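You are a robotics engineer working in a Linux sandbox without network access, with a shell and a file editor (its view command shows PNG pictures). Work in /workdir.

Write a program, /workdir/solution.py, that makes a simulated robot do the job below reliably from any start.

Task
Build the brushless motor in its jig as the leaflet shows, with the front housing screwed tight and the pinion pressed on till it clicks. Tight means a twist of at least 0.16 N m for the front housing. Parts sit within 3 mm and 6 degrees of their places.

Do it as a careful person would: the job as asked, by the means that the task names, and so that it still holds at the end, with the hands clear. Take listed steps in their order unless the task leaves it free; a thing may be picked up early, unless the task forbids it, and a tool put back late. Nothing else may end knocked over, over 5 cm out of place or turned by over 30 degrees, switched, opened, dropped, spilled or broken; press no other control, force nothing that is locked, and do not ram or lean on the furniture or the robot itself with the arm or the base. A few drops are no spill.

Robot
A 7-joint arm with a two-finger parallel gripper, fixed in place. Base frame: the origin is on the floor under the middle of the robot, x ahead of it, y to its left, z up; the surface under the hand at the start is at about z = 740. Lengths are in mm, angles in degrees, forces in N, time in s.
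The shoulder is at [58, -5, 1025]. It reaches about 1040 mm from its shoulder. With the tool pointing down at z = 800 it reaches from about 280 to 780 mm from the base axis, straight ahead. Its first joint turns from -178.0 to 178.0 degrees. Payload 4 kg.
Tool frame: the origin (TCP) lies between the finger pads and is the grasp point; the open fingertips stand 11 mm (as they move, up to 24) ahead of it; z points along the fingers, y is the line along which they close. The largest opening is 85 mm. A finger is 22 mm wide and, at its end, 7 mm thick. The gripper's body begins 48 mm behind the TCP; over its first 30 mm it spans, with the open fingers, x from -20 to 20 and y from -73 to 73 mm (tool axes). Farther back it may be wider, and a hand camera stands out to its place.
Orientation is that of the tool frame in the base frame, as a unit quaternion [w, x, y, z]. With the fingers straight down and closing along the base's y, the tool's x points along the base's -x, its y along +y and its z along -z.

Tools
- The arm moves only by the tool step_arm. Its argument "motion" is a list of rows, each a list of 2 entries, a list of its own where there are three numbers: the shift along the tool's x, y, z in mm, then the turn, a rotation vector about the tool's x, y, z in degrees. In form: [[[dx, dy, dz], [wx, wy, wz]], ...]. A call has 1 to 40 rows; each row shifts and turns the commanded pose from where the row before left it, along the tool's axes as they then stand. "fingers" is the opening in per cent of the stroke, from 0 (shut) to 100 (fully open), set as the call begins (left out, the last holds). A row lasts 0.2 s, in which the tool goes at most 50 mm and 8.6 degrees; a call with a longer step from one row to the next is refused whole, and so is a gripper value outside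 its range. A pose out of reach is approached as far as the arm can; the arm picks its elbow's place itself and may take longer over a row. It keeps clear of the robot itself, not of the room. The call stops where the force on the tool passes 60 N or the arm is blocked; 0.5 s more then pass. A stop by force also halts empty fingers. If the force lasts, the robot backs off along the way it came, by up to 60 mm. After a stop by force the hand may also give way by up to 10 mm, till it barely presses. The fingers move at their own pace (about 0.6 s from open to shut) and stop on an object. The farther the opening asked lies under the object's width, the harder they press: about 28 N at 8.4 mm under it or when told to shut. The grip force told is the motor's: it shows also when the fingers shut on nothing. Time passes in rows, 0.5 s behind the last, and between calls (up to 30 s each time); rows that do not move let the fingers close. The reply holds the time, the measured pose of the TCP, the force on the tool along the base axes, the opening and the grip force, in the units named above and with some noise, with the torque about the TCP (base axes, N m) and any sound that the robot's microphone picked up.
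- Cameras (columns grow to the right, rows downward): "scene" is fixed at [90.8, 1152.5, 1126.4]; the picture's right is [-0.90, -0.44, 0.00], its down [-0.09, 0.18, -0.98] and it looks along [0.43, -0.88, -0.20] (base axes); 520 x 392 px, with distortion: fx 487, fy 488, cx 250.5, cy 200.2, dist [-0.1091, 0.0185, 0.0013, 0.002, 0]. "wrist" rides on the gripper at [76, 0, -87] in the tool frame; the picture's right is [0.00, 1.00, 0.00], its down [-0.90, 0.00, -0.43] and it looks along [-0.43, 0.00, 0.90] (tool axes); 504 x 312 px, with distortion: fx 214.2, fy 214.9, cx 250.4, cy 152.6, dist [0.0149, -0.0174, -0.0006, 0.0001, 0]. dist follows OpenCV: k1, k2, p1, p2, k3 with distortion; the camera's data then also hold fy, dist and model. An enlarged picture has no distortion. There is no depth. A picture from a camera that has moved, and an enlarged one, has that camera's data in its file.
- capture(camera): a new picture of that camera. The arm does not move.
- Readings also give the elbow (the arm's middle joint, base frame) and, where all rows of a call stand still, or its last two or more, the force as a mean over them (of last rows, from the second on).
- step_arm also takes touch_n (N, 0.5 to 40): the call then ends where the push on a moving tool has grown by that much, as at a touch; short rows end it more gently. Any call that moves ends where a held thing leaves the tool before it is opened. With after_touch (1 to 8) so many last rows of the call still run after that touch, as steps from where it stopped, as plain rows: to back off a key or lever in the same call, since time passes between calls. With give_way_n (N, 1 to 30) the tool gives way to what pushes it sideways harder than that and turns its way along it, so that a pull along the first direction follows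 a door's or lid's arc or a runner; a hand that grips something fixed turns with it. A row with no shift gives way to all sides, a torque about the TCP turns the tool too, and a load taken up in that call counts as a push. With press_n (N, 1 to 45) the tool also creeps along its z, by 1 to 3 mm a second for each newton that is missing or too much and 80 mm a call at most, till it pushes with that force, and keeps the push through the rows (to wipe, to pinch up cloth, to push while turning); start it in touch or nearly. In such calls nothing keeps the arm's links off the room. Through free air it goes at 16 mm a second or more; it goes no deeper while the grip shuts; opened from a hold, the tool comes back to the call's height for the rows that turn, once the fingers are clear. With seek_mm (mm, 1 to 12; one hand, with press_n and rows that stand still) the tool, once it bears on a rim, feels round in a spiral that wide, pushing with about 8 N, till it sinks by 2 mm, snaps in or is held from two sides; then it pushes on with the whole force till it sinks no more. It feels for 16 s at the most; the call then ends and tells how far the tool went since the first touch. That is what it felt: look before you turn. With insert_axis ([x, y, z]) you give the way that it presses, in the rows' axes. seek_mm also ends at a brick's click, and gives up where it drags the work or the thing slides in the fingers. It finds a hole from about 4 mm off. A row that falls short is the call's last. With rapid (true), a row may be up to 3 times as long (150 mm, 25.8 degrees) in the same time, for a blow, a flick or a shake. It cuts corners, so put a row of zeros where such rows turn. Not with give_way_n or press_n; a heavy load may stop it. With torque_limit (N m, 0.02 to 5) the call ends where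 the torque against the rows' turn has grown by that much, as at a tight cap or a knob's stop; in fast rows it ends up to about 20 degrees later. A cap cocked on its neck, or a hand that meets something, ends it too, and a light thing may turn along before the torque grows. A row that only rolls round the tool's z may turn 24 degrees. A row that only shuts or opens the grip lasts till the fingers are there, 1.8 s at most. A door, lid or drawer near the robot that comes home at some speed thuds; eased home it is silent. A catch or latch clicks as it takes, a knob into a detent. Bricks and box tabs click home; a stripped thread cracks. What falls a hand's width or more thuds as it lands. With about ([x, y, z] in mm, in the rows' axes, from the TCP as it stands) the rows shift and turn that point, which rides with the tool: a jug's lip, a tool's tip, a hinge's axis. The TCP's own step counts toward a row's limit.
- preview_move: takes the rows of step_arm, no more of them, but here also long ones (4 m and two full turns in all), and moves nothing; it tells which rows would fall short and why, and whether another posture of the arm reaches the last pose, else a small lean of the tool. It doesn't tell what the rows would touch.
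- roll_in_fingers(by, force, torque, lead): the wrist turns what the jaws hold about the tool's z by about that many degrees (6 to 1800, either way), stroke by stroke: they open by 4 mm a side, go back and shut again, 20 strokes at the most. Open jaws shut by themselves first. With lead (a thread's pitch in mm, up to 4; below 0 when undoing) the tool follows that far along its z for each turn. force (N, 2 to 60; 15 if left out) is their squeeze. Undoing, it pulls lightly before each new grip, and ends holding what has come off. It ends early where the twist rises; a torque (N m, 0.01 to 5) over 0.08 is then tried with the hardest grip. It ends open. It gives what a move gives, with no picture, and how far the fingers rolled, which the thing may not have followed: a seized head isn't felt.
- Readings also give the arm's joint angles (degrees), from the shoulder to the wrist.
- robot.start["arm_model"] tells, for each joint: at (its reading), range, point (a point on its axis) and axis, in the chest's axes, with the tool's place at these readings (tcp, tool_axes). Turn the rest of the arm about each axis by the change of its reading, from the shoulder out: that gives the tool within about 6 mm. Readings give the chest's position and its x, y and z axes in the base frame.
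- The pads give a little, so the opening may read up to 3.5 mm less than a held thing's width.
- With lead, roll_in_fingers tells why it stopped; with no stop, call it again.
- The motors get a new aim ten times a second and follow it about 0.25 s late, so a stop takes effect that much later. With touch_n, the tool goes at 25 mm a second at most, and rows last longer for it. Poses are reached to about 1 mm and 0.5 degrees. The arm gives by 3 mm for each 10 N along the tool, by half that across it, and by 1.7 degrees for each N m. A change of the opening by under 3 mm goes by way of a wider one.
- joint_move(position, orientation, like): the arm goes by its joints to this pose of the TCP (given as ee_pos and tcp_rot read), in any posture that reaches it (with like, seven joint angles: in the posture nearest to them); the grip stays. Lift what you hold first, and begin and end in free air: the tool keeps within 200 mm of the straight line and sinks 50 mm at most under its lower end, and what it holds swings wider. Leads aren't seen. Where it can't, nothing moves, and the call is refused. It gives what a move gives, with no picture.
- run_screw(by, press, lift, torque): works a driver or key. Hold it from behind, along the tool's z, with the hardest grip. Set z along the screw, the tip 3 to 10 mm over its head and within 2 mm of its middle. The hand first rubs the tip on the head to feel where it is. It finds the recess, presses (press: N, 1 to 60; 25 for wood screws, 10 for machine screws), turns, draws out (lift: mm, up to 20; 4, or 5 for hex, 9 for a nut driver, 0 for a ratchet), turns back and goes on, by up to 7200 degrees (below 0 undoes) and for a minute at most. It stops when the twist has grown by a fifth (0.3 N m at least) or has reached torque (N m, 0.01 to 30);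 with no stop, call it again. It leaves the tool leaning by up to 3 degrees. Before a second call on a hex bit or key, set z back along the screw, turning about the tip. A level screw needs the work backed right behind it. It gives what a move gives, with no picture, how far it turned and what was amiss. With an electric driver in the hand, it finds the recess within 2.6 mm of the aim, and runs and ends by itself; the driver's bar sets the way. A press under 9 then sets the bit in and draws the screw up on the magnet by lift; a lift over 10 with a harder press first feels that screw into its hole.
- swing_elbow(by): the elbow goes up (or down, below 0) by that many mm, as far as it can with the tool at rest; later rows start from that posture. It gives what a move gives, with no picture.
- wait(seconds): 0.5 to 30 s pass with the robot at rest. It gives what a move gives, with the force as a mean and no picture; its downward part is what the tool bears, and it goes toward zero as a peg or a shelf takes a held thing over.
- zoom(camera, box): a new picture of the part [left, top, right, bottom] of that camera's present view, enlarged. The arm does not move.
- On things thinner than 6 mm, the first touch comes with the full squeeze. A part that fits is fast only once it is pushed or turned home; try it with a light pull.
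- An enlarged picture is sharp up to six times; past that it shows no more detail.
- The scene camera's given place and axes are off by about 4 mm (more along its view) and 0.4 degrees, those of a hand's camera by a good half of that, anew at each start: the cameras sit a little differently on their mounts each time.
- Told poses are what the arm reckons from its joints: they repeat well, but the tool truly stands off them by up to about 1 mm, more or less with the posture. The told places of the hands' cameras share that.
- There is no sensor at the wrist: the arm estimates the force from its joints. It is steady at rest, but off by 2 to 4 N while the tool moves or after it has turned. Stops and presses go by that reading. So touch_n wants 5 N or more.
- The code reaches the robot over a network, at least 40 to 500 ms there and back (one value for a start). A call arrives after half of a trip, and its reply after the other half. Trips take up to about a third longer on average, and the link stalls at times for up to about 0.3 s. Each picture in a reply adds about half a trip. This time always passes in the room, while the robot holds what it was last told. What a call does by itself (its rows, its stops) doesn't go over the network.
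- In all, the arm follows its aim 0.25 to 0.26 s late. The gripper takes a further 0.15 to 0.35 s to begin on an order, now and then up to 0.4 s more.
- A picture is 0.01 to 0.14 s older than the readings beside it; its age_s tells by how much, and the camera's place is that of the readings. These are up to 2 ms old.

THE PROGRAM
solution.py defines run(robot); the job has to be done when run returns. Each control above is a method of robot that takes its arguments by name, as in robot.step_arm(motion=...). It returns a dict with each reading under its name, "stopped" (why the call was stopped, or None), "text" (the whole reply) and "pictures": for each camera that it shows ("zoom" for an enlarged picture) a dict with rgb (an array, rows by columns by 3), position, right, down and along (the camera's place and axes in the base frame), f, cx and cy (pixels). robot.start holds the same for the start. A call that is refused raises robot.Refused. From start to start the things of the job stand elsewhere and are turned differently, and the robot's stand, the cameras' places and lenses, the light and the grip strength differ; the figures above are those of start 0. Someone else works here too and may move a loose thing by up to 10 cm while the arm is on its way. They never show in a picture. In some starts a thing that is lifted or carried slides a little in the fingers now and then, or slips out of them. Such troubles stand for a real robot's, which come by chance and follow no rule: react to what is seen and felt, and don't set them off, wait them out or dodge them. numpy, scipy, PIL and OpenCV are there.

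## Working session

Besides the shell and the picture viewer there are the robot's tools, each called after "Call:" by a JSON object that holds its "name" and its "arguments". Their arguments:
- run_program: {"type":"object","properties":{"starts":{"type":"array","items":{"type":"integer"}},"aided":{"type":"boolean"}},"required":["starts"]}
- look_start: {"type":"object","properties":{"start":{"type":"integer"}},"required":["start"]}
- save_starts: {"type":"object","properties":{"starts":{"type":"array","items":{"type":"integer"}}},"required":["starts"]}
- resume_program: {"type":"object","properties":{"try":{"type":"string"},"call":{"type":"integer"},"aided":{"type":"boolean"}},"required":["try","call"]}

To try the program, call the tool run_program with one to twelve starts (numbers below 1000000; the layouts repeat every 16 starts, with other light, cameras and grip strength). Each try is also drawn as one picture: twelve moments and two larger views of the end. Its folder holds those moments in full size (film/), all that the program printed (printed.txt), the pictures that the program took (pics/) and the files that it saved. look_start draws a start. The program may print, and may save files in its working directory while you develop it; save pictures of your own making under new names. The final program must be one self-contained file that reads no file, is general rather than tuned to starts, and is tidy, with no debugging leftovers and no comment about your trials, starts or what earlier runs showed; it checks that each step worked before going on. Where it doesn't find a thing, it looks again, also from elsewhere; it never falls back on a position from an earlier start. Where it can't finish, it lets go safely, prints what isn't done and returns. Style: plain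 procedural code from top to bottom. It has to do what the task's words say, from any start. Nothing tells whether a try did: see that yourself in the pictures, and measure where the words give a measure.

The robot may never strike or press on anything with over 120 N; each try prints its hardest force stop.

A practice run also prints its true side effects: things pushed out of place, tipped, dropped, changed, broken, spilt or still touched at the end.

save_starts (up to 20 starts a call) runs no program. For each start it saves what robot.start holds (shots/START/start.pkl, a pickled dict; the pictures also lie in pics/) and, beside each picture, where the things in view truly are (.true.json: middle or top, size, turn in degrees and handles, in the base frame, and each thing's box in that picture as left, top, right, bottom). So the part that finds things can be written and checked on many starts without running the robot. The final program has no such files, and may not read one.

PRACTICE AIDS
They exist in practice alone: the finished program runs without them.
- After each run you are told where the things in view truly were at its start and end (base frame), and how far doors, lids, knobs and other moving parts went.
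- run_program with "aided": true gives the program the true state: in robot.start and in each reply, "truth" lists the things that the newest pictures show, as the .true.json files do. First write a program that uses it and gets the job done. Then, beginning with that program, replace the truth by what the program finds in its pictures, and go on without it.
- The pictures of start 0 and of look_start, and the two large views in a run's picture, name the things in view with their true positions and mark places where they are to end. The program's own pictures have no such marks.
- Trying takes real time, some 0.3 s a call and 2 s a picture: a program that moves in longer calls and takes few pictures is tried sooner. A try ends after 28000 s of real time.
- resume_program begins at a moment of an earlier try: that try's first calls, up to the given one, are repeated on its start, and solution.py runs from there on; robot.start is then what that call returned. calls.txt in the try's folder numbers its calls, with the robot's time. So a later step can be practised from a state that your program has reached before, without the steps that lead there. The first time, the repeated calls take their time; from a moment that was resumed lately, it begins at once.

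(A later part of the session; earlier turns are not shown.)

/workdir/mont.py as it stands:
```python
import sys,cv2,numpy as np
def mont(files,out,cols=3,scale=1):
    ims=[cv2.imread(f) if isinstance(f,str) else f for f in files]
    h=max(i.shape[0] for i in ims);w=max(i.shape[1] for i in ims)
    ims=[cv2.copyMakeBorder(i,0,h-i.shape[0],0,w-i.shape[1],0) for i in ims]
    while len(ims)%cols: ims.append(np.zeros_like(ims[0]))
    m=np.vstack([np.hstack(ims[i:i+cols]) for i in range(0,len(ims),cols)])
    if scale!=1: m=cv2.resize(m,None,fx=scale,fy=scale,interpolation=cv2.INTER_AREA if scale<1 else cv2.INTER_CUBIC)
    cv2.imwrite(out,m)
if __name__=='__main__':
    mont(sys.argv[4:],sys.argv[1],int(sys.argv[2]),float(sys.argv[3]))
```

```bash
cd /workdir; cut -c1-250 runs/005_start1/printed.txt | head -50; python3 mont.py pics/a.png 4 1 runs/005_start1/pics/*zoom.png runs/005_start1/pics/0[1-9]*wrist.png
```

```text
go [500   0 900] [499.3, -0.3, 899.8] [0.001, 0.0, 1.0, -0.001] [-0.3, 1.4, 1.0] None
dict_keys(['stopped', 'text', 'time_s', 'ee_pos', 'tcp_rot', 'contact_force', 'moment', 'grip_width', 'finger_force', 'joint angles', 'elbow', "joints allow a turn about the tool's z of", 'chest position', 'chest axes', 'truth', 'pictures'])
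[[0, 0, 0], [0, 0, 0]] 1 {} 3.8 [499.7, -0.4, 900.2] [0.001, 0.0, 1.0, 0.0] [-1.5, 1.0, 0.7] 85.3 None
[[0, 0, 0], [0, 0, 0]] 1 {} 4.8 [499.7, -0.4, 900.1] [0.001, 0.0, 1.0, -0.001] [-1.9, 1.7, 0.2] 85.3 None
[[0, 0, 0], [0, 0, 0]] 1 {} 5.7 [499.7, -0.4, 900.1] [0.001, 0.0, 1.0, -0.001] [-1.0, 0.7, 0.4] 85.3 None
[[0, 0, 0], [0, 0, 0]] 5 {} 7.5 [499.7, -0.4, 900.1] [0.001, 0.0, 1.0, -0.001] [-0.7, 1.0, 0.5] 85.3 None
[[0.3, 0, 0], [0, 0, 0]] 1 {} 8.4 [499.7, -0.4, 900.1] [0.001, 0.0, 1.0, -0.001] [-0.2, 0.8, 0.7] 85.3 None
[[0.3, 0, 0], [0, 0, 0]] 1 {} 9.3 [499.7, -0.4, 900.1] [0.001, 0.0, 1.0, 0.0] [-0.1, 1.2, 0.5] 85.3 None
[[0.3, 0, 0], [0, 0, 0]] 1 {} 10.3 [499.7, -0.4, 900.1] [0.001, 0.0, 1.0, 0.0] [-0.6, 0.7, 0.2] 85.3 None
[[0.3, 0, 0], [0, 0, 0]] 1 {} 11.2 [498.8, 0.2, 900.1] [0.001, 0.0, 1.0, 0.0] [-1.9, -0.7, 0.5] 85.3 None
[[-0.3, 0, 0], [0, 0, 0]] 1 {} 12.2 [498.9, 0.2, 900.1] [0.001, 0.0, 1.0, 0.0] [-1.8, -0.2, 0.8] 85.3 None
[[-0.3, 0, 0], [0, 0, 0]] 1 {} 13.1 [499.7, -0.5, 900.2] [0.001, 0.0, 1.0, 0.0] [-1.4, 0.4, -0.6] 85.3 None
[[-0.3, 0, 0], [0, 0, 0]] 1 {} 14.1 [499.6, -0.4, 900.1] [0.001, 0.0, 1.0, -0.001] [-1.0, 0.0, 0.0] 85.3 None
[[-0.3, 0, 0], [0, 0, 0]] 1 {} 15.0 [499.7, -0.4, 900.1] [0.001, 0.0, 1.0, 0.0] [-1.3, -0.6, -0.2] 85.3 None
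[[1, 0, 0], [0, 0, 0]] 1 {} 15.9 [498.8, 0.1, 900.0] [0.001, 0.0, 1.0, -0.001] [0.2, -0.9, -1.2] 85.3 None
[[-1, 0, 0], [0, 0, 0]] 1 {} 17.0 [500.6, -0.1, 899.8] [0.001, 0.0, 1.0, -0.001] [-1.0, 0.0, 1.1] 85.3 None
[[5, 0, 0], [0, 0, 0]] 1 {} 18.0 [495.8, 0.3, 900.0] [0.002, 0.0, 1.0, 0.0] [-0.6, -1.3, -0.7] 85.3 None
[[-5, 0, 0], [0, 0, 0]] 1 {} 19.1 [500.3, -0.1, 900.1] [0.001, 0.0, 1.0, 0.0] [-0.4, 0.5, -1.0] 85.3 None
[[30, 0, 0], [0, 0, 0]] 1 {} 20.0 [469.8, -0.4, 899.9] [0.002, -0.001, 1.0, 0.0] [-1.2, 0.5, -0.1] 85.3 None
[[-30, 0, 0], [0, 0, 0]] 1 {} 21.0 [500.0, -0.3, 900.3] [0.0, 0.0, 1.0, -0.001] [-1.2, -0.1, 0.2] 85.3 None
[[0, 0.3, 0], [0, 0, 0]] 1 {} 21.9 [500.2, -0.3, 900.1] [0.001, 0.0, 1.0, 0.0] [-1.2, -0.4, -0.2] 85.3 None
[[0, 0.3, 0], [0, 0, 0]] 1 {} 22.9 [499.9, 0.4, 900.0] [0.001, -0.001, 1.0, -0.001] [-0.4, 0.4, 0.1] 85.3 None
[[0, 0.3, 0], [0, 0, 0]] 1 {} 23.8 [499.9, 0.1, 900.0] [0.001, 0.0, 1.0, -0.001] [-0.9, 0.3, 0.8] 85.3 None
[[0, 0.3, 0], [0, 0, 0]] 1 {} 24.8 [500.0, 1.9, 900.1] [0.001, 0.0, 1.0, -0.001] [0.5, -0.5, -1.8] 85.3 None
[[0, -0.3, 0], [0, 0, 0]] 1 {} 25.7 [500.1, 0.2, 900.1] [0.001, 0.0, 1.0, 0.0] [-1.9, 0.1, -0.5] 85.3 None
[[0, -0.3, 0], [0, 0, 0]] 1 {} 26.7 [500.1, 1.1, 900.1] [0.001, 0.0, 1.0, 0.0] [-1.5, -1.1, 0.6] 85.3 None
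[[0, -0.3, 0], [0, 0, 0]] 1 {} 27.6 [500.2, -0.2, 900.2] [0.001, 0.0, 1.0, 0.0] [-1.3, -0.2, 0.9] 85.3 None
[[0, -0.3, 0], [0, 0, 0]] 1 {} 28.6 [500.0, 0.6, 899.9] [0.001, 0.0, 1.0, -0.001] [0.0, -0.4, -0.5] 85.3 None
[[0, 1, 0], [0, 0, 0]] 1 {} 29.5 [500.0, 0.6, 899.9] [0.001, 0.0, 1.0, 0.0] [0.6, -0.4, -1.2] 85.3 None
[[0, -1, 0], [0, 0, 0]] 1 {} 30.4 [500.0, 0.7, 899.9] [0.001, 0.0, 1.0, 0.0] [0.2, 0.1, -0.2] 85.3 None
[[0, 5, 0], [0, 0, 0]] 1 {} 31.4 [500.6, 5.2, 900.4] [0.001, -0.001, 1.0, -0.001] [-1.5, 0.0, 0.5] 85.3 None
[[0, -5, 0], [0, 0, 0]] 1 {} 32.4 [500.0, 0.2, 900.1] [0.001, 0.0, 1.0, 0.0] [0.4, 0.0, 0.0] 85.3 None
[[0, 30, 0], [0, 0, 0]] 1 {} 33.3 [499.7, 29.6, 900.0] [0.001, 0.0, 1.0, -0.002] [1.5, -0.6, 0.9] 85.3 None
[[0, -30, 0], [0, 0, 0]] 1 {} 34.2 [500.4, 0.1, 900.3] [0.001, -0.001, 1.0, 0.001] [-1.7, 1.4, 0.3] 85.3 None
[[0, 0, 10], [0, 0, 0]] 1 {} 35.2 [500.7, -0.0, 890.6] [0.001, 0.0, 1.0, -0.001] [-0.8, 0.0, 1.2] 85.3 None
[[0, 0, 10], [0, 0, 0]] 1 {} 36.1 [499.7, -0.9, 879.4] [0.001, 0.0, 1.0, -0.001] [-2.6, 1.3, 0.7] 85.3 None
[[0, 0, 10], [0, 0, 0]] 1 {} 37.1 [500.1, -0.7, 869.9] [0.001, 0.0, 1.0, 0.0] [-1.0, -0.9, -0.1] 85.3 None
[[0, 0, -30], [0, 0, 0]] 1 {} 38.0 [499.4, -0.0, 901.0] [0.002, 0.0, 1.0, 0.0] [0.1, -0.4, -0.8] 85.3 None
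go [500   0 900] [501.4, 0.4, 899.1] [-0.002, 0.5, 0.866, -0.001] [-4.5, 2.5, -0.4] None
go [500   0 900] [500.4, -1.1, 899.1] [-0.002, 0.519, 0.855, -0.001] [-2.5, 3.7, -0.1] None
[[0, 0, 0], [0, 0, 0]] 4 {'fingers': 100} 44.5 [500.4, -1.1, 899.1] [-0.002, 0.519, 0.855, -0.001] [-2.6, 3.2, 0.4] 85.3 None
[[0, 0, 0], [0, 0, 0]] 4 {'fingers': 50} 47.2 [500.4, -1.1, 899.1] [-0.002, 0.519, 0.855, -0.001] [-2.0, 3.1, 0.4] 42.3 None
[[0, 0, 0], [0, 0, 0]] 4 {'fingers': 20} 49.9 [500.4, -1.1, 899.1] [-0.002, 0.519, 0.855, -0.001] [-1.5, 2.4, 0.4] 16.5 None
[[0, 0, 0], [0, 0, 0]] 4 {'fingers': 0} 52.6 [500.4, -1.1, 899.1] [-0.002, 0.519, 0.855, -0.001] [-0.8, 2.2, 0.4] 0.0 None
time_s: 52.6
ee_pos: [500.4, -1.1, 899.1]
tcp_rot: [-0.002, 0.519, 0.855, -0.001]
contact_force: [-0.8, 2.2, 0.4]
mean force: [-0.99, 1.98, 0.26]
moment: [-0.13, 0.04, -0.16]
```

View /workdir/pics/a.png

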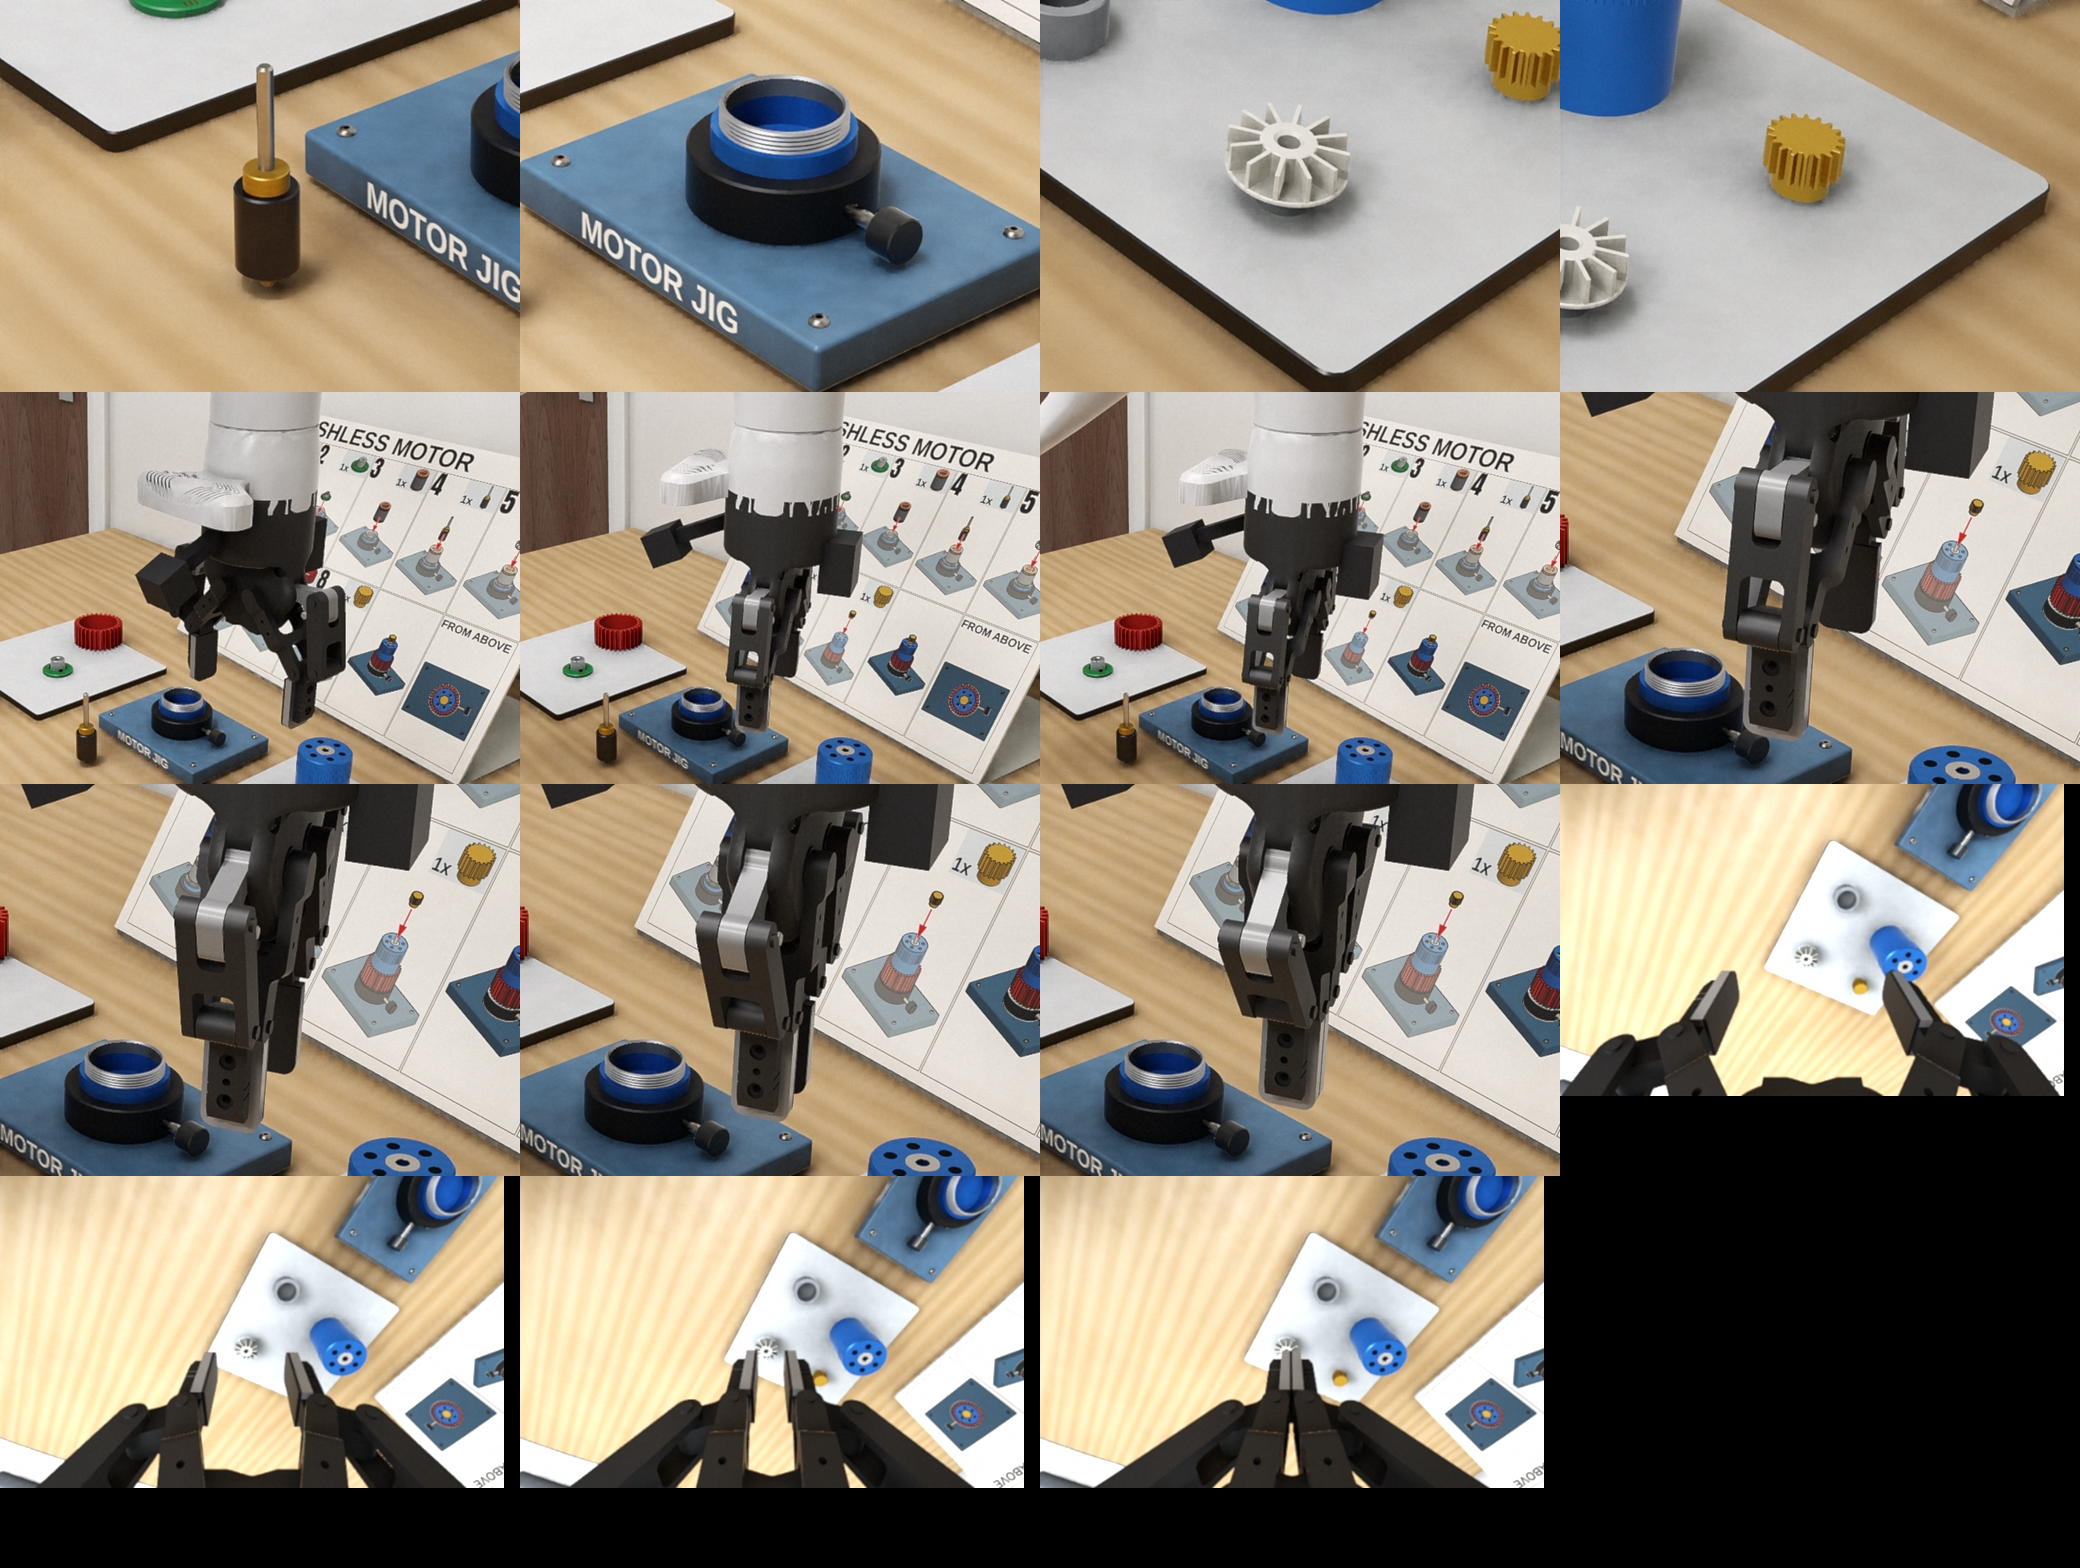

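```bash
cd /workdir; mkdir -p src; cat > src/a_head.py <<'EOF'
"""Builds the brushless motor in its jig, in the order of the leaflet."""
import itertools
from types import SimpleNamespace

import cv2
import numpy as np
from scipy.optimize import least_squares
from scipy.spatial.transform import Rotation

EOF
cat > src/b_motion.py <<'EOF'
UP = np.array([0.0, 0.0, 1.0])
DOWN = np.diag([-1.0, 1.0, -1.0])
STILL = [[0, 0, 0], [0, 0, 0]]
UPPER_ARM, FOREARM, HAND = 420.8, 314.4, 309.5

S = SimpleNamespace()


# ---------------------------------------------------------------- geometry

def unit(v):
    return np.asarray(v, float) / max(np.linalg.norm(v), 1e-9)


def turn(axis, degrees):
    return Rotation.from_rotvec(unit(axis) * np.radians(degrees)).as_matrix()


def turn_onto(a, b):
    """The shortest rotation that takes direction a to direction b."""
    axis = np.cross(a, b)
    if np.linalg.norm(axis) < 1e-9:
        axis = np.cross(a, [0.6, 0.8, 0.01])
    return turn(axis, angle(a, b))


def angle(a, b):
    return np.degrees(np.arctan2(np.linalg.norm(np.cross(a, b)), np.dot(a, b)))


def heading(degrees):
    return np.array([np.cos(np.radians(degrees)), np.sin(np.radians(degrees)), 0.0])


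def bearing(v):
    return np.degrees(np.arctan2(v[1], v[0]))


def wrap(degrees):
    return (degrees + 180.0) % 360.0 - 180.0


def at_height(p, z):
    return np.array([p[0], p[1], z], float)


def flat_distance(a, b):
    return float(np.hypot(a[0] - b[0], a[1] - b[1]))


# ---------------------------------------------------------------- the arm

def posture(p, R):
    """Joint angles for a tool pose with the elbow up, or None if it is out of easy reach."""
    wrist = p - HAND * R[:, 2] - S.shoulder
    span = np.linalg.norm(wrist)
    if not 260 < span < UPPER_ARM + FOREARM - 9 or np.hypot(*wrist[:2]) < 120:
        return None
    j1 = bearing(wrist)
    j4 = np.arccos((span ** 2 - UPPER_ARM ** 2 - FOREARM ** 2) / (2 * UPPER_ARM * FOREARM))
    j2 = np.arccos(wrist[2] / span) - np.arctan2(FOREARM * np.sin(j4), UPPER_ARM + FOREARM * np.cos(j4))
    W = (turn(UP, j1) @ turn([0, 1, 0], np.degrees(j2 + j4))).T @ R
    j5, j6 = -bearing(W[:, 2]), angle(W[:, 2], UP)
    j7 = wrap(180 - bearing([-W[2, 0], W[2, 1]]))
    return np.array([j1, np.degrees(j2), 0.0, np.degrees(j4), j5, j6, j7])


def reachable(p, R):
    q = posture(p, R)
    return q is not None and abs(q[4]) < 100 and 10 < q[5] < 111 and abs(q[6]) < 166


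def tool_pose(place, roll):
    """Fingers straight down over a place, with the last joint at the angle roll."""
    return turn(UP, bearing(place - S.shoulder) + roll - 180) @ DOWN


def note(reply, free=False):
    """Takes in a reply; keeps an estimate of the commanded pose, from which the next rows count."""
    S.reply = reply
    w, x, y, z = reply["tcp_rot"]
    S.p, S.R = np.array(reply["ee_pos"], float), Rotation.from_quat([x, y, z, w]).as_matrix()
    S.width = reply["grip_width"]
    if free and not reply["stopped"] and np.linalg.norm(S.p - S.aim_p) < 2.5:
        S.aim_p = S.aim_p + 0.25 * (S.p - S.aim_p)
        S.aim_R = S.aim_R @ Rotation.from_rotvec(0.25 * Rotation.from_matrix(S.aim_R.T @ S.R).as_rotvec()).as_matrix()
    else:
        S.aim_p, S.aim_R = S.p.copy(), S.R.copy()
    return reply


def lean_and_yaw(p, R, roll):
    """Splits an orientation into a lean and a yaw that is unwound as the last joint is."""
    lean = turn_onto(-UP, R[:, 2])
    yaw = bearing((lean.T @ R @ DOWN)[:, 0])
    near = bearing(p - S.shoulder) + roll - 180
    return Rotation.from_matrix(lean).as_rotvec(), near + wrap(yaw - near)


def path_to(p, R, step):
    """Poses on a straight line from the commanded pose that keep the last joint off its stop."""
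    q = posture(p, R)
    roll = S.reply["joint angles"][6]
    lean0, yaw0 = lean_and_yaw(S.aim_p, S.aim_R, roll)
    lean1, yaw1 = lean_and_yaw(p, R, roll if q is None else q[6])
    sweep = np.hypot(np.degrees(np.linalg.norm(lean1 - lean0)), yaw1 - yaw0)
    n = int(max(1, np.ceil(np.linalg.norm(p - S.aim_p) / step), np.ceil(sweep / min(7.5, 1 + step / 4))))
    return [(S.aim_p + t * (p - S.aim_p),
             Rotation.from_rotvec(lean0 + t * (lean1 - lean0)).as_matrix() @ turn(UP, yaw0 + t * (yaw1 - yaw0)) @ DOWN)
            for t in np.arange(1, n + 1) / n]


def move(p, R=None, step=40.0, **options):
    """Moves the tool on a straight line; returns False if it was stopped on the way."""
    p, R = np.array(p, float), S.aim_R if R is None else R
    poses = path_to(p, R, step)
    for first in range(0, len(poses), 40):
        rows = []
        for p1, R1 in poses[first:first + 40]:
            shift = S.aim_R.T @ (p1 - S.aim_p)
            twist = Rotation.from_matrix(S.aim_R.T @ R1).as_rotvec(degrees=True)
            rows.append([shift.tolist(), twist.tolist()])
            S.aim_p, S.aim_R = p1, R1
        if note(S.robot.step_arm(motion=rows, **options), free=True)["stopped"]:
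            return False
    return np.linalg.norm(S.p - p) < 4


def set_fingers(width, rows=3):
    note(S.robot.step_arm(motion=[STILL] * rows, fingers=float(np.clip(width / 0.85, 0, 100))), free=True)


EOF
cat > src/dev.py <<'EOF'
import pickle
LOG=[]
def truth(r=None):
    r=r or S.reply
    return {t['name']:t for t in r.get('truth',[])}
def show(tag=''):
    r=S.reply
    print(tag,r['time_s'],r['ee_pos'],r['tcp_rot'],'F',r['contact_force'],'M',r['moment'],'w',r['grip_width'],r['finger_force'],np.round(r['joint angles']).astype(int).tolist(),r['stopped'] or '', [l for l in r['text'].split('\n') if ':' not in l or l.split(':')[0] not in ('time_s','ee_pos','tcp_rot','contact_force','moment','grip_width','finger_force','joint angles','elbow',"joints allow a turn about the tool's z of",'chest position','chest axes')])
CAM=np.array([75.8,0,-87.]); CA=np.array([-0.43,0,0.903]); CD=np.array([-.903,0,-.43]);CR=np.array([0,1.,0])
def zoomat(P,half,tag=''):
    p,R=S.p,S.R; c=p+R@CAM; d=np.array(P)-c
    z=d@(R@CA); u=250.4+214.2*(d@(R@CR))/z; v=152.6+214.2*(d@(R@CD))/z
    h=max(26,214.2*half/z); w=h*504/312
    r=S.robot.zoom(camera='wrist',box=[int(u-w),int(v-h),int(u+w),int(v+h)])
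    LOG.append(dict(tag=tag,pic=r['pictures']['zoom'],p=S.p,R=S.R,width=S.width,truth=r.get('truth')))
    pickle.dump(LOG,open('log.pkl','wb'))
    return r
def zscene(P,half):
    c=S.robot.start['pictures'].get('scene') or S.robot.capture(camera='scene')['pictures']['scene']; d=np.array(P)-c['position']; z=d@c['along']
    u=c['cx']+c['f']*(d@c['right'])/z; v=c['cy']+c['f']*(d@c['down'])/z
    h=max(33,c['f']*half/z); w=h*520/392
    return S.robot.zoom(camera='scene',box=[int(u-w),int(v-h),int(u+w),int(v+h)])
def dev_init(robot):
    S.robot=robot; S.shoulder=np.array([60.,0,1025]); note(robot.start)
EOF
cat src/a_head.py src/b_motion.py src/dev.py > solution.py; cat >> solution.py <<'EOF'
def run(robot):
    dev_init(robot); T=truth()
    J=np.array(T['motor jig']['centre'])
    p=at_height(J,950); R=tool_pose(p,-120); print(posture(p,R))
    note(robot.joint_move(position=p.tolist(),orientation=np.roll(Rotation.from_matrix(R).as_quat(),1).tolist(),like=posture(p,R).tolist())); show('jm')
    for z,roll in ((830,-120),(830,-40),(830,40),(830,120),(900,120),(900,0),(900,-120)):
        move(at_height(J,z),tool_pose(J,roll)); show(); zoomat(at_height(J,783),36,'motor jig')
    for n in ['sensor disc','stator','rotor','cooling fan','front housing','heat sink','brass pinion']:
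        c=np.array(T[n]['centre']); top=T[n]['foot_top_z'][1]
        move(at_height(S.p,880))
        for roll,off,dz in ((-90,0,20),(-90,70,20),(90,70,20),(90,0,20)):
            R=tool_pose(c,roll); p=at_height(c,max(top+dz+12,830))-off*R[:,0]
            print(n,reachable(p,R),posture(p,R))
            move(at_height(p,880),R); move(p,R); show(); zoomat(c,max(T[n]['size'])*0.62,n); move(at_height(p,880),R)
EOF
```

```text
(no output)
```

Call:
{"name": "run_program", "arguments": {"starts": [1], "aided": true}}

```text
start 1: the program crashed; ended at 86 s after 57 calls; force stops 0; side effects: none; picture: runs/006_start1/film.png
truly, at the start (base frame, mm): sensor disc middle [580.0, 360.0, 756.0], turned 16.0 degrees; stator middle [453.0, 334.0, 762.0], turned -130.0 degrees; rotor middle [499.0, 197.0, 777.0], turned -117.0 degrees; cooling fan middle [523.0, -55.0, 761.0], turned -90.0 degrees; heat sink middle [665.0, 396.0, 761.0], turned 78.0 degrees; front housing middle [606.0, 6.0, 776.0], turned -4.0 degrees; brass pinion middle [608.0, -63.0, 756.0], turned -90.0 degrees; rotor board middle [573.0, -15.0, 751.0], turned -90.0 degrees; motor jig middle [595.0, 170.0, 765.0], turned -90.0 degrees; motor leaflet middle [847.0, 153.0, 873.0], turned -95.0 degrees
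truly, at the end (base frame, mm): sensor disc middle [580.0, 360.0, 756.0], turned 16.0 degrees; stator middle [453.0, 334.0, 762.0], turned -130.0 degrees; rotor middle [499.0, 197.0, 777.0], turned -117.0 degrees; cooling fan middle [523.0, -55.0, 761.0], turned -90.0 degrees; heat sink middle [665.0, 396.0, 761.0], turned 78.0 degrees; front housing middle [606.0, 6.0, 776.0], turned -4.0 degrees; brass pinion middle [608.0, -63.0, 756.0], turned -90.0 degrees; motor jig middle [595.0, 170.0, 765.0], turned -90.0 degrees; stator board middle [595.0, 380.0, 744.0], turned -90.0 degrees; rotor board middle [573.0, -15.0, 751.0], turned -90.0 degrees; motor leaflet middle [847.0, 153.0, 873.0], turned -95.0 degrees
69515353 55.01267448  0.         58.769414   -0.         66.21791152
 90.        ]
 46.3 [579.7, 359.6, 829.8] [-0.002, 0.464, 0.886, -0.001] F [0.4, -4.0, 0.2] M [0.48, -0.1, 0.0] w 85.3 0.2 [17, 63, -48, 57, 43, 75, 68]  []
stator True [ 40.36030435  40.96636738   0.          89.30808974  -0.
  49.72554288 -90.        ]
 55.7 [452.9, 334.4, 830.5] [-0.001, 0.908, -0.419, 0.0] F [2.9, -6.4, 0.9] M [0.62, 0.25, 0.07] w 85.3 0.2 [34, 42, -10, 89, 9, 50, -97]  []
stator True [ 48.08942615  41.45976414   0.          88.24679618  -0.
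  50.29343967 -97.7291218 ]
 59.5 [407.4, 387.2, 829.6] [0.003, 0.908, -0.42, 0.0] F [2.3, -6.8, 0.7] M [0.74, 0.05, 0.11] w 85.3 0.1 [42, 42, -11, 88, 9, 51, -105]  []
stator True [32.63118256 41.45976414  0.         88.24679618 -0.         50.29343967
 97.7291218 ]
 68.3 [497.9, 281.1, 830.0] [-0.002, 0.42, 0.908, 0.0] F [0.0, -1.7, 0.1] M [0.16, -0.11, 0.02] w 85.3 0.0 [4, 54, -54, 87, 46, 64, 62]  []
stator True [40.36030435 40.96636738  0.         89.30808974 -0.         49.72554288
 90.        ]
 72.4 [452.5, 334.2, 829.5] [0.0, 0.419, 0.908, -0.001] F [0.9, -2.7, -1.3] M [0.29, 0.06, -0.12] w 85.3 0.1 [12, 54, -54, 88, 47, 63, 54]  []
rotor True [ 24.16802265  35.97913131   0.          95.93503709  -0.
  48.08583159 -90.        ]
 81.9 [499.6, 197.0, 846.2] [0.002, 0.839, -0.544, -0.001] F [1.3, -4.7, 0.5] M [0.43, 0.05, 0.0] w 85.3 0.1 [20, 36, -7, 95, 5, 49, -94]  []
rotor True [ 32.44517664  36.49683161   0.          94.86925124  -0.
  48.63391715 -98.27715399]
 85.7 [470.2, 260.7, 845.9] [0.001, 0.84, -0.543, 0.0] F [2.2, -5.7, 1.9] M [0.65, 0.2, 0.08] w 85.3 0.0 [28, 37, -7, 95, 6, 49, -103]  []
Traceback (most recent call last):
  File "solution.py", line 179, in run
    move(at_height(p,880),R); move(p,R); show(); zoomat(c,max(T[n]['size'])*0.62,n); move(at_height(p,880),R)
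                                                 ~~~~~~^^^^^^^^^^^^^^^^^^^^^^^^^^^^
  File "solution.py", line 155, in zoomat
    r=S.robot.zoom(camera='wrist',box=[int(u-w),int(v-h),int(u+w),int(v+h)])
Refused: -8 is not a number from 0 to 312
```

```bash
cd /workdir; head -20 runs/006_start1/printed.txt | cut -c1-220; python3 - <<'EOF'
s=open('src/dev.py').read()
s=s.replace("    r=S.robot.zoom(camera='wrist',box","    u=np.clip(u,w,504-w);v=np.clip(v,h,312-h)\n    r=S.robot.zoom(camera='wrist',box")
open('src/dev.py','w').write(s)
EOF
cat src/a_head.py src/b_motion.py src/dev.py > solution.py; cat >> solution.py <<'EOF'
def up():
    if abs(S.reply['joint angles'][2])>12:
        note(S.robot.swing_elbow(by=200)); show('elbow')
def run(robot):
    dev_init(robot); T=truth()
    J=np.array(T['motor jig']['centre'])
    p=at_height(J,950); R=tool_pose(p,-120)
    note(robot.joint_move(position=p.tolist(),orientation=np.roll(Rotation.from_matrix(R).as_quat(),1).tolist(),like=posture(p,R).tolist())); show('jm')
    for z,roll in ((830,-120),(830,-40),(830,40),(830,120),(900,120),(900,0),(900,-120)):
        move(at_height(J,z),tool_pose(J,roll)); show(); up(); zoomat(at_height(J,783),36,'motor jig')
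    for n in ['sensor disc','stator','rotor','cooling fan','front housing','heat sink','brass pinion']:
        c=np.array(T[n]['centre']); top=T[n]['foot_top_z'][1]
        move(at_height(S.p,880))
        for roll,off,dz in ((-90,0,20),(-90,50,20),(90,50,20),(90,0,20)):
            R=tool_pose(c,roll); p=at_height(c,max(top+dz+12,830))-off*R[:,0]
            move(at_height(p,880),R); up(); move(p,R); show(); zoomat(c,max(T[n]['size'])*0.62,n); move(at_height(p,880),R)
EOF
```

```text
[  17.62801937   38.4507424     0.           69.14572083   -0.
   72.40353677 -120.        ]
jm 3.1 [594.7, 169.7, 949.9] [-0.001, -0.627, 0.779, -0.001] F [1.1, -3.2, 0.7] M [0.38, -0.05, 0.02] w 85.3 0.1 [18, 38, 0, 69, 0, 72, -120]  []
 4.4 [595.7, 170.9, 830.3] [0.0, -0.627, 0.779, 0.0] F [1.0, -4.0, -0.3] M [0.5, 0.05, -0.04] w 85.3 0.0 [18, 46, 1, 78, -1, 56, -119]  []
 7.8 [595.5, 170.1, 829.8] [0.001, 0.981, -0.193, 0.0] F [2.6, -5.8, -0.1] M [0.56, 0.11, -0.01] w 85.3 0.1 [7, 48, -20, 78, 17, 57, -52]  []
 11.2 [595.6, 171.0, 830.3] [0.0, 0.877, 0.481, 0.0] F [1.0, -5.8, -0.7] M [0.75, -0.08, 0.0] w 85.3 0.0 [-2, 52, -39, 77, 34, 62, 16]  []
 14.6 [595.1, 170.6, 829.9] [0.0, 0.362, 0.932, 0.002] F [0.4, -3.9, 0.0] M [0.5, -0.01, -0.1] w 85.3 0.1 [-9, 59, -56, 77, 49, 69, 87]  []
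 16.2 [595.8, 169.9, 900.5] [0.001, 0.362, 0.932, 0.003] F [-0.6, -2.5, 0.5] M [0.13, -0.17, -0.06] w 85.3 0.0 [-9, 54, -59, 73, 46, 77, 90]  []
 20.6 [595.6, 170.3, 900.2] [-0.002, 0.988, 0.154, -0.001] F [1.2, -6.0, 0.5] M [0.52, -0.09, -0.03] w 85.3 0.1 [1, 45, -32, 73, 24, 68, -16]  []
 25.2 [595.7, 171.1, 900.6] [-0.002, -0.627, 0.779, 0.0] F [3.0, -3.8, 0.3] M [0.3, 0.17, 0.02] w 85.3 0.1 [16, 41, -3, 73, 3, 66, -122]  []
sensor disc True [ 34.69515353  55.01267448   0.          58.769414    -0.
  66.21791152 -90.        ]
 30.1 [580.2, 359.8, 829.8] [-0.001, 0.886, -0.464, -0.001] F [1.9, -4.2, 0.8] M [0.29, 0.02, -0.13] w 85.3 0.1 [29, 56, -13, 58, 11, 67, -96]  []
sensor disc True [ 41.01092855  55.5806724    0.          57.52020642  -0.
  66.89912118 -96.31577502]
 34.0 [540.9, 417.9, 830.6] [0.0, 0.886, -0.464, -0.001] F [3.0, -6.7, 0.9] M [0.71, 0.14, -0.04] w 85.3 0.4 [35, 56, -13, 57, 12, 68, -103]  []
sensor disc True [28.37937851 55.5806724   0.         57.52020642 -0.         66.89912118
 96.31577502]
 42.3 [619.9, 302.4, 830.2] [0.002, 0.464, 0.886, -0.001] F [-0.9, -2.1, 0.0] M [0.21, -0.23, 0.07] w 85.3 0.0 [11, 64, -48, 56, 44, 75, 74]  []
sensor disc True [34.69515353 55.01267448  0.         58.769414   -0.         66.21791152
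```

Call:
{"name": "run_program", "arguments": {"starts": [1], "aided": true}}

```text
start 1: the program ran to its end; ended at 256 s after 161 calls; force stops 0; side effects: none; picture: runs/007_start1/film.png
truly, at the start (base frame, mm): sensor disc middle [580.0, 360.0, 756.0], turned 16.0 degrees; stator middle [453.0, 334.0, 762.0], turned -130.0 degrees; rotor middle [499.0, 197.0, 777.0], turned -117.0 degrees; cooling fan middle [523.0, -55.0, 761.0], turned -90.0 degrees; heat sink middle [665.0, 396.0, 761.0], turned 78.0 degrees; front housing middle [606.0, 6.0, 776.0], turned -4.0 degrees; brass pinion middle [608.0, -63.0, 756.0], turned -90.0 degrees; rotor board middle [573.0, -15.0, 751.0], turned -90.0 degrees; motor jig middle [595.0, 170.0, 765.0], turned -90.0 degrees; motor leaflet middle [847.0, 153.0, 873.0], turned -95.0 degrees
truly, at the end (base frame, mm): sensor disc middle [580.0, 360.0, 756.0], turned 16.0 degrees; stator middle [453.0, 334.0, 762.0], turned -130.0 degrees; rotor middle [499.0, 197.0, 777.0], turned -117.0 degrees; cooling fan middle [523.0, -55.0, 761.0], turned -90.0 degrees; heat sink middle [665.0, 396.0, 761.0], turned 78.0 degrees; front housing middle [606.0, 6.0, 776.0], turned -4.0 degrees; brass pinion middle [608.0, -63.0, 756.0], turned -90.0 degrees; rotor board middle [573.0, -15.0, 751.0], turned -90.0 degrees; motor jig middle [595.0, 170.0, 765.0], turned -90.0 degrees; motor leaflet middle [847.0, 153.0, 873.0], turned -95.0 degrees
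 11, -23, 93, -88]  []
elbow 193.9 [644.2, 422.4, 875.3] [-0.004, 0.88, -0.476, 0.004] F [2.8, -5.1, -0.6] M [0.54, 0.1, -0.04] w 85.3 0.0 [36, 76, 36, 2, -36, 102, -92]  ['out of reach, approached as far as the arm can: row 1']
 195.3 [637.3, 437.6, 830.8] [-0.002, 0.88, -0.476, 0.0] F [0.0, -5.7, -0.5] M [0.57, -0.14, 0.0] w 85.3 0.1 [40, 76, 35, 11, -34, 94, -90]  []
elbow 202.1 [663.1, 392.5, 867.1] [0.005, -0.266, 0.964, 0.004] F [-0.6, -3.1, 0.3] M [0.33, -0.17, -0.03] w 85.3 0.1 [40, 76, 80, 14, -78, 101, -175]  ['out of reach, approached as far as the arm can: row 1']
 203.3 [661.7, 391.1, 865.4] [0.008, -0.239, 0.971, 0.007] F [0.8, -1.5, 0.8] M [0.2, 0.07, -0.01] w 85.3 0.0 [42, 78, 95, 19, -91, 102, -175]  ['out of reach, approached as far as the arm can: row 1 (row 1: joint 7 at its end (1 is at the shoulder); short by 4.0 mm and 4.0 degrees)']
elbow 206.9 [660.7, 388.9, 865.8] [0.014, -0.211, 0.977, 0.007] F [-0.5, -2.4, -0.1] M [0.28, -0.11, -0.07] w 85.3 0.1 [44, 76, 87, 24, -82, 100, -176]  ['out of reach, approached as far as the arm can: row 1']
 208.0 [659.4, 388.5, 864.8] [0.014, -0.207, 0.978, 0.006] F [-0.3, -1.7, 0.1] M [0.12, -0.08, 0.02] w 85.3 0.0 [45, 77, 91, 25, -86, 101, -175]  ['out of reach, approached as far as the arm can: row 1 (row 1: joint 7 at its end (1 is at the shoulder); short by 3.0 mm and 7.0 degrees)']
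elbow 233.9 [607.7, -63.4, 880.6] [-0.001, -0.665, 0.747, -0.001] F [1.8, -4.1, -1.0] M [0.26, 0.1, -0.15] w 85.3 0.2 [6, 42, 23, 78, -17, 63, -77]  []
 235.1 [607.5, -62.2, 829.8] [-0.002, -0.666, 0.746, 0.0] F [1.0, -5.6, 2.2] M [0.63, -0.04, 0.09] w 85.3 0.0 [6, 46, 22, 82, -19, 56, -76]  []
elbow 239.2 [613.8, -12.8, 880.4] [-0.001, -0.665, 0.747, -0.001] F [1.7, -3.9, 0.4] M [0.47, -0.05, 0.04] w 85.3 0.1 [4, 41, 9, 78, -7, 62, -90]  ['out of reach, approached as far as the arm can: row 1']
 240.4 [614.4, -13.1, 829.9] [-0.001, -0.665, 0.747, 0.003] F [1.4, -4.5, 0.4] M [0.39, 0.06, -0.04] w 85.3 0.1 [3, 45, 9, 80, -8, 55, -89]  []
elbow 249.7 [602.6, -113.0, 879.6] [-0.002, 0.747, 0.665, 0.003] F [2.0, -4.5, -0.1] M [0.48, 0.05, 0.05] w 85.3 0.0 [-16, 42, -8, 77, 5, 61, 92]  ['out of reach, approached as far as the arm can: row 1']
 250.9 [602.5, -112.4, 829.5] [0.0, 0.746, 0.666, -0.001] F [2.5, -3.5, 0.9] M [0.16, 0.26, 0.0] w 85.3 0.0 [-15, 45, -6, 80, 5, 55, 92]  []
 254.8 [607.4, -62.6, 830.2] [0.0, 0.746, 0.666, -0.001] F [0.4, -4.0, 0.9] M [0.28, -0.28, 0.0] w 85.3 0.0 [-10, 45, -6, 81, 6, 54, 86]  []
```

```bash
cd /workdir; cut -c1-230 runs/007_start1/printed.txt | sed -E 's/\[[-0-9., ]*\] F/F/' | head -45;  python3 mont.py pics/a.png 6 0.6 runs/007_start1/pics/*zoom.png
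```

```text
jm 2.8 [595.0, 170.2, 949.7] F [1.4, -2.9, -0.2] M [0.27, 0.03, 0.0] w 85.3 0.1 [17, 38, 0, 69, 0, 72, -120]  []
 4.2 [594.8, 169.9, 830.0] F [0.7, -3.1, 1.4] M [0.39, -0.24, -0.05] w 85.3 0.1 [18, 46, 1, 79, -1, 56, -119]  []
 7.5 [595.5, 170.1, 830.6] F [2.6, -7.1, 0.3] M [0.71, 0.2, -0.05] w 85.3 0.0 [7, 48, -20, 78, 18, 57, -52]  []
elbow 8.9 [595.1, 170.2, 830.4] F [3.1, -5.8, -0.5] M [0.51, 0.34, -0.03] w 85.3 0.1 [12, 47, -11, 78, 10, 56, -47]  ['out of reach, approached as far as the arm can: row 1']
 12.2 [595.5, 169.8, 830.1] F [2.5, -5.5, 0.6] M [0.56, 0.11, 0.11] w 85.3 0.1 [2, 50, -30, 78, 26, 59, 21]  []
elbow 13.8 [594.8, 169.6, 829.9] F [2.0, -6.8, 1.2] M [0.69, 0.02, 0.0] w 85.3 0.0 [10, 47, -15, 78, 13, 56, 31]  ['out of reach, approached as far as the arm can: row 1']
 17.1 [595.3, 169.6, 830.4] F [-0.2, -1.4, 1.9] M [0.12, -0.02, -0.05] w 85.3 0.1 [-1, 51, -35, 78, 30, 60, 99]  []
elbow 19.2 [595.0, 169.5, 830.3] F [0.5, -3.6, -1.0] M [0.53, 0.14, -0.09] w 85.3 0.1 [16, 46, -2, 78, 1, 56, 119]  ['out of reach, approached as far as the arm can: row 1']
 20.7 [594.6, 170.6, 900.2] F [-0.9, -3.3, -1.8] M [0.41, -0.22, 0.08] w 85.3 0.1 [16, 41, -3, 74, 2, 65, 118]  []
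 25.0 [594.5, 170.2, 900.3] F [2.7, -6.8, -0.1] M [0.81, 0.08, -0.12] w 85.3 0.1 [32, 42, 27, 75, -20, 67, 14]  []
elbow 26.3 [595.1, 169.9, 900.2] F [2.7, -6.1, 0.0] M [0.67, 0.23, 0.0] w 85.3 0.0 [29, 42, 21, 74, -15, 66, 11]  ['out of reach, approached as far as the arm can: row 1']
 30.8 [594.8, 170.2, 899.4] F [0.7, -4.2, -0.8] M [0.49, -0.05, 0.11] w 85.3 0.0 [42, 48, 49, 75, -36, 73, -95]  []
elbow 33.0 [595.3, 170.1, 899.6] F [1.2, -3.9, 1.0] M [0.32, -0.01, -0.02] w 85.3 0.1 [26, 41, 15, 74, -11, 66, -112]  ['out of reach, approached as far as the arm can: row 1']
 37.6 [580.4, 360.7, 829.7] F [2.1, -6.4, 2.1] M [0.72, 0.15, 0.02] w 85.3 0.0 [37, 55, 5, 58, -4, 67, -88]  []
 41.6 [551.2, 401.0, 830.6] F [3.4, -6.4, 0.8] M [0.7, 0.27, -0.12] w 85.3 0.1 [40, 55, 3, 59, -3, 66, -93]  []
elbow 50.4 [608.1, 320.2, 880.3] F [2.0, -3.4, 0.5] M [0.5, 0.21, -0.04] w 85.3 0.1 [23, 54, -17, 54, 15, 74, 86]  ['out of reach, approached as far as the arm can: row 1']
 51.5 [608.9, 318.2, 830.4] F [0.1, -3.8, 1.8] M [0.43, -0.11, -0.23] w 85.3 0.1 [23, 57, -17, 58, 16, 68, 86]  []
elbow 55.6 [580.2, 359.4, 880.0] F [1.4, -3.6, 0.5] M [0.37, 0.02, -0.04] w 85.3 0.0 [32, 52, -6, 55, 5, 73, 88]  ['out of reach, approached as far as the arm can: row 1']
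 56.8 [580.5, 360.0, 829.7] F [0.8, -1.9, 2.3] M [0.19, -0.04, 0.03] w 85.3 0.0 [32, 56, -6, 58, 6, 67, 87]  []
elbow 66.5 [453.6, 334.3, 880.4] F [1.8, -4.8, 1.0] M [0.39, 0.02, 0.11] w 85.3 0.1 [50, 37, 16, 87, -12, 58, -80]  ['out of reach, approached as far as the arm can: row 1']
 67.6 [452.3, 333.6, 829.3] F [2.5, -4.7, 0.9] M [0.58, 0.09, 0.0] w 85.3 0.1 [49, 41, 15, 90, -13, 51, -79]  []
elbow 71.3 [420.4, 371.3, 879.6] F [3.4, -7.7, 0.6] M [0.89, 0.26, 0.04] w 85.3 0.0 [55, 38, 16, 86, -12, 58, -86]  ['out of reach, approached as far as the arm can: row 1']
 72.5 [420.4, 372.8, 830.5] F [3.3, -6.1, 1.4] M [0.75, 0.19, 0.02] w 85.3 0.0 [55, 42, 15, 89, -13, 51, -85]  []
elbow 81.4 [485.5, 297.0, 879.9] F [1.8, -2.3, 0.1] M [0.27, 0.25, -0.1] w 85.3 0.1 [30, 38, -8, 86, 6, 57, 91]  ['out of reach, approached as far as the arm can: row 1']
 82.5 [485.3, 296.1, 829.9] F [0.1, -3.1, 1.4] M [0.3, -0.02, 0.17] w 85.3 0.1 [30, 42, -8, 89, 7, 50, 90]  []
 86.7 [452.7, 333.9, 829.6] F [0.1, -2.8, 1.1] M [0.34, -0.09, 0.01] w 85.3 0.0 [36, 41, -7, 89, 6, 50, 85]  []
elbow 97.7 [498.5, 196.8, 879.0] F [0.6, -6.2, 1.4] M [0.58, 0.02, -0.03] w 85.3 0.0 [29, 33, 7, 94, -5, 53, -85]  ['out of reach, approached as far as the arm can: row 1']
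 98.6 [499.1, 197.2, 846.4] F [2.1, -6.2, 1.6] M [0.65, 0.11, 0.2] w 85.3 0.1 [28, 36, 7, 96, -6, 48, -85]  []
 102.1 [478.7, 242.4, 845.7] F [1.0, -5.3, 0.9] M [0.6, -0.16, 0.1] w 85.3 0.2 [35, 36, 7, 95, -6, 49, -91]  []
elbow 111.2 [519.5, 151.7, 879.9] F [1.2, -4.8, 0.8] M [0.48, -0.09, -0.09] w 85.3 0.0 [11, 34, -11, 93, 8, 54, 90]  ['out of reach, approached as far as the arm can: row 1']
 112.2 [519.8, 151.8, 846.2] F [1.9, -2.8, 0.0] M [0.18, 0.15, 0.03] w 85.3 0.0 [11, 37, -11, 95, 9, 49, 88]  []
 115.6 [499.5, 196.9, 845.7] F [1.1, -2.8, -0.2] M [0.32, 0.0, -0.05] w 85.3 0.0 [17, 37, -10, 96, 8, 48, 83]  []
elbow 126.8 [523.2, -54.6, 880.9] F [2.0, -3.0, -0.3] M [0.16, 0.15, -0.01] w 85.3 0.0 [1, 32, 12, 97, -8, 52, -83]  ['out of reach, approached as far as the arm can: row 1']
 127.9 [523.3, -54.8, 829.0] F [2.9, -4.6, 1.8] M [0.51, 0.11, -0.08] w 85.3 0.1 [1, 36, 11, 100, -9, 45, -82]  []
elbow 131.7 [529.0, -5.1, 880.0] F [1.4, -4.2, 2.7] M [0.46, 0.02, 0.07] w 85.3 0.0 [8, 32, 13, 96, -8, 53, -89]  ['out of reach, approached as far as the arm can: row 1']
 132.8 [528.7, -5.7, 830.1] F [0.8, -3.8, 0.4] M [0.41, -0.08, -0.1] w 85.3 0.1 [7, 36, 12, 100, -10, 45, -87]  []
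elbow 141.8 [517.2, -104.7, 879.9] F [1.6, -4.6, 1.0] M [0.45, 0.12, 0.04] w 85.3 0.1 [-24, 33, -17, 96, 12, 53, 86]  ['out of reach, approached as far as the arm can: row 1']
 143.0 [517.3, -104.2, 829.9] F [1.0, -5.5, 0.7] M [0.56, 0.02, 0.2] w 85.3 0.0 [-24, 38, -16, 99, 14, 46, 84]  []
elbow 146.7 [522.9, -55.3, 879.6] F [1.9, -5.6, 1.6] M [0.49, 0.07, 0.03] w 85.3 0.0 [-18, 33, -16, 96, 11, 52, 81]  ['out of reach, approached as far as the arm can: row 1']
 147.9 [522.4, -55.3, 829.7] F [1.4, -6.2, -0.5] M [0.64, -0.16, -0.08] w 85.3 0.0 [-16, 37, -15, 99, 13, 45, 79]  []
elbow 157.2 [606.8, 6.2, 879.8] F [1.8, -4.4, -0.9] M [0.48, -0.03, 0.0] w 85.3 0.0 [13, 42, 22, 80, -16, 62, -78]  ['out of reach, approached as far as the arm can: row 1']
 158.3 [605.2, 5.8, 835.5] F [1.7, -6.7, 0.1] M [0.81, 0.05, 0.01] w 85.3 0.1 [12, 45, 21, 82, -18, 56, -76]  []
elbow 162.5 [605.1, 55.5, 880.3] F [0.5, -3.4, 0.2] M [0.32, -0.18, 0.11] w 85.3 0.0 [10, 41, 8, 79, -6, 61, -90]  ['out of reach, approached as far as the arm can: row 1']
 163.7 [605.6, 56.9, 835.5] F [1.3, -5.3, 1.3] M [0.64, 0.08, 0.15] w 85.3 0.1 [10, 44, 8, 81, -7, 55, -90]  []
elbow 172.8 [606.4, -43.6, 880.3] F [1.6, -5.0, -0.2] M [0.52, -0.01, -0.01] w 85.3 0.1 [-9, 41, -7, 79, 5, 60, 91]  ['out of reach, approached as far as the arm can: row 1']
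```

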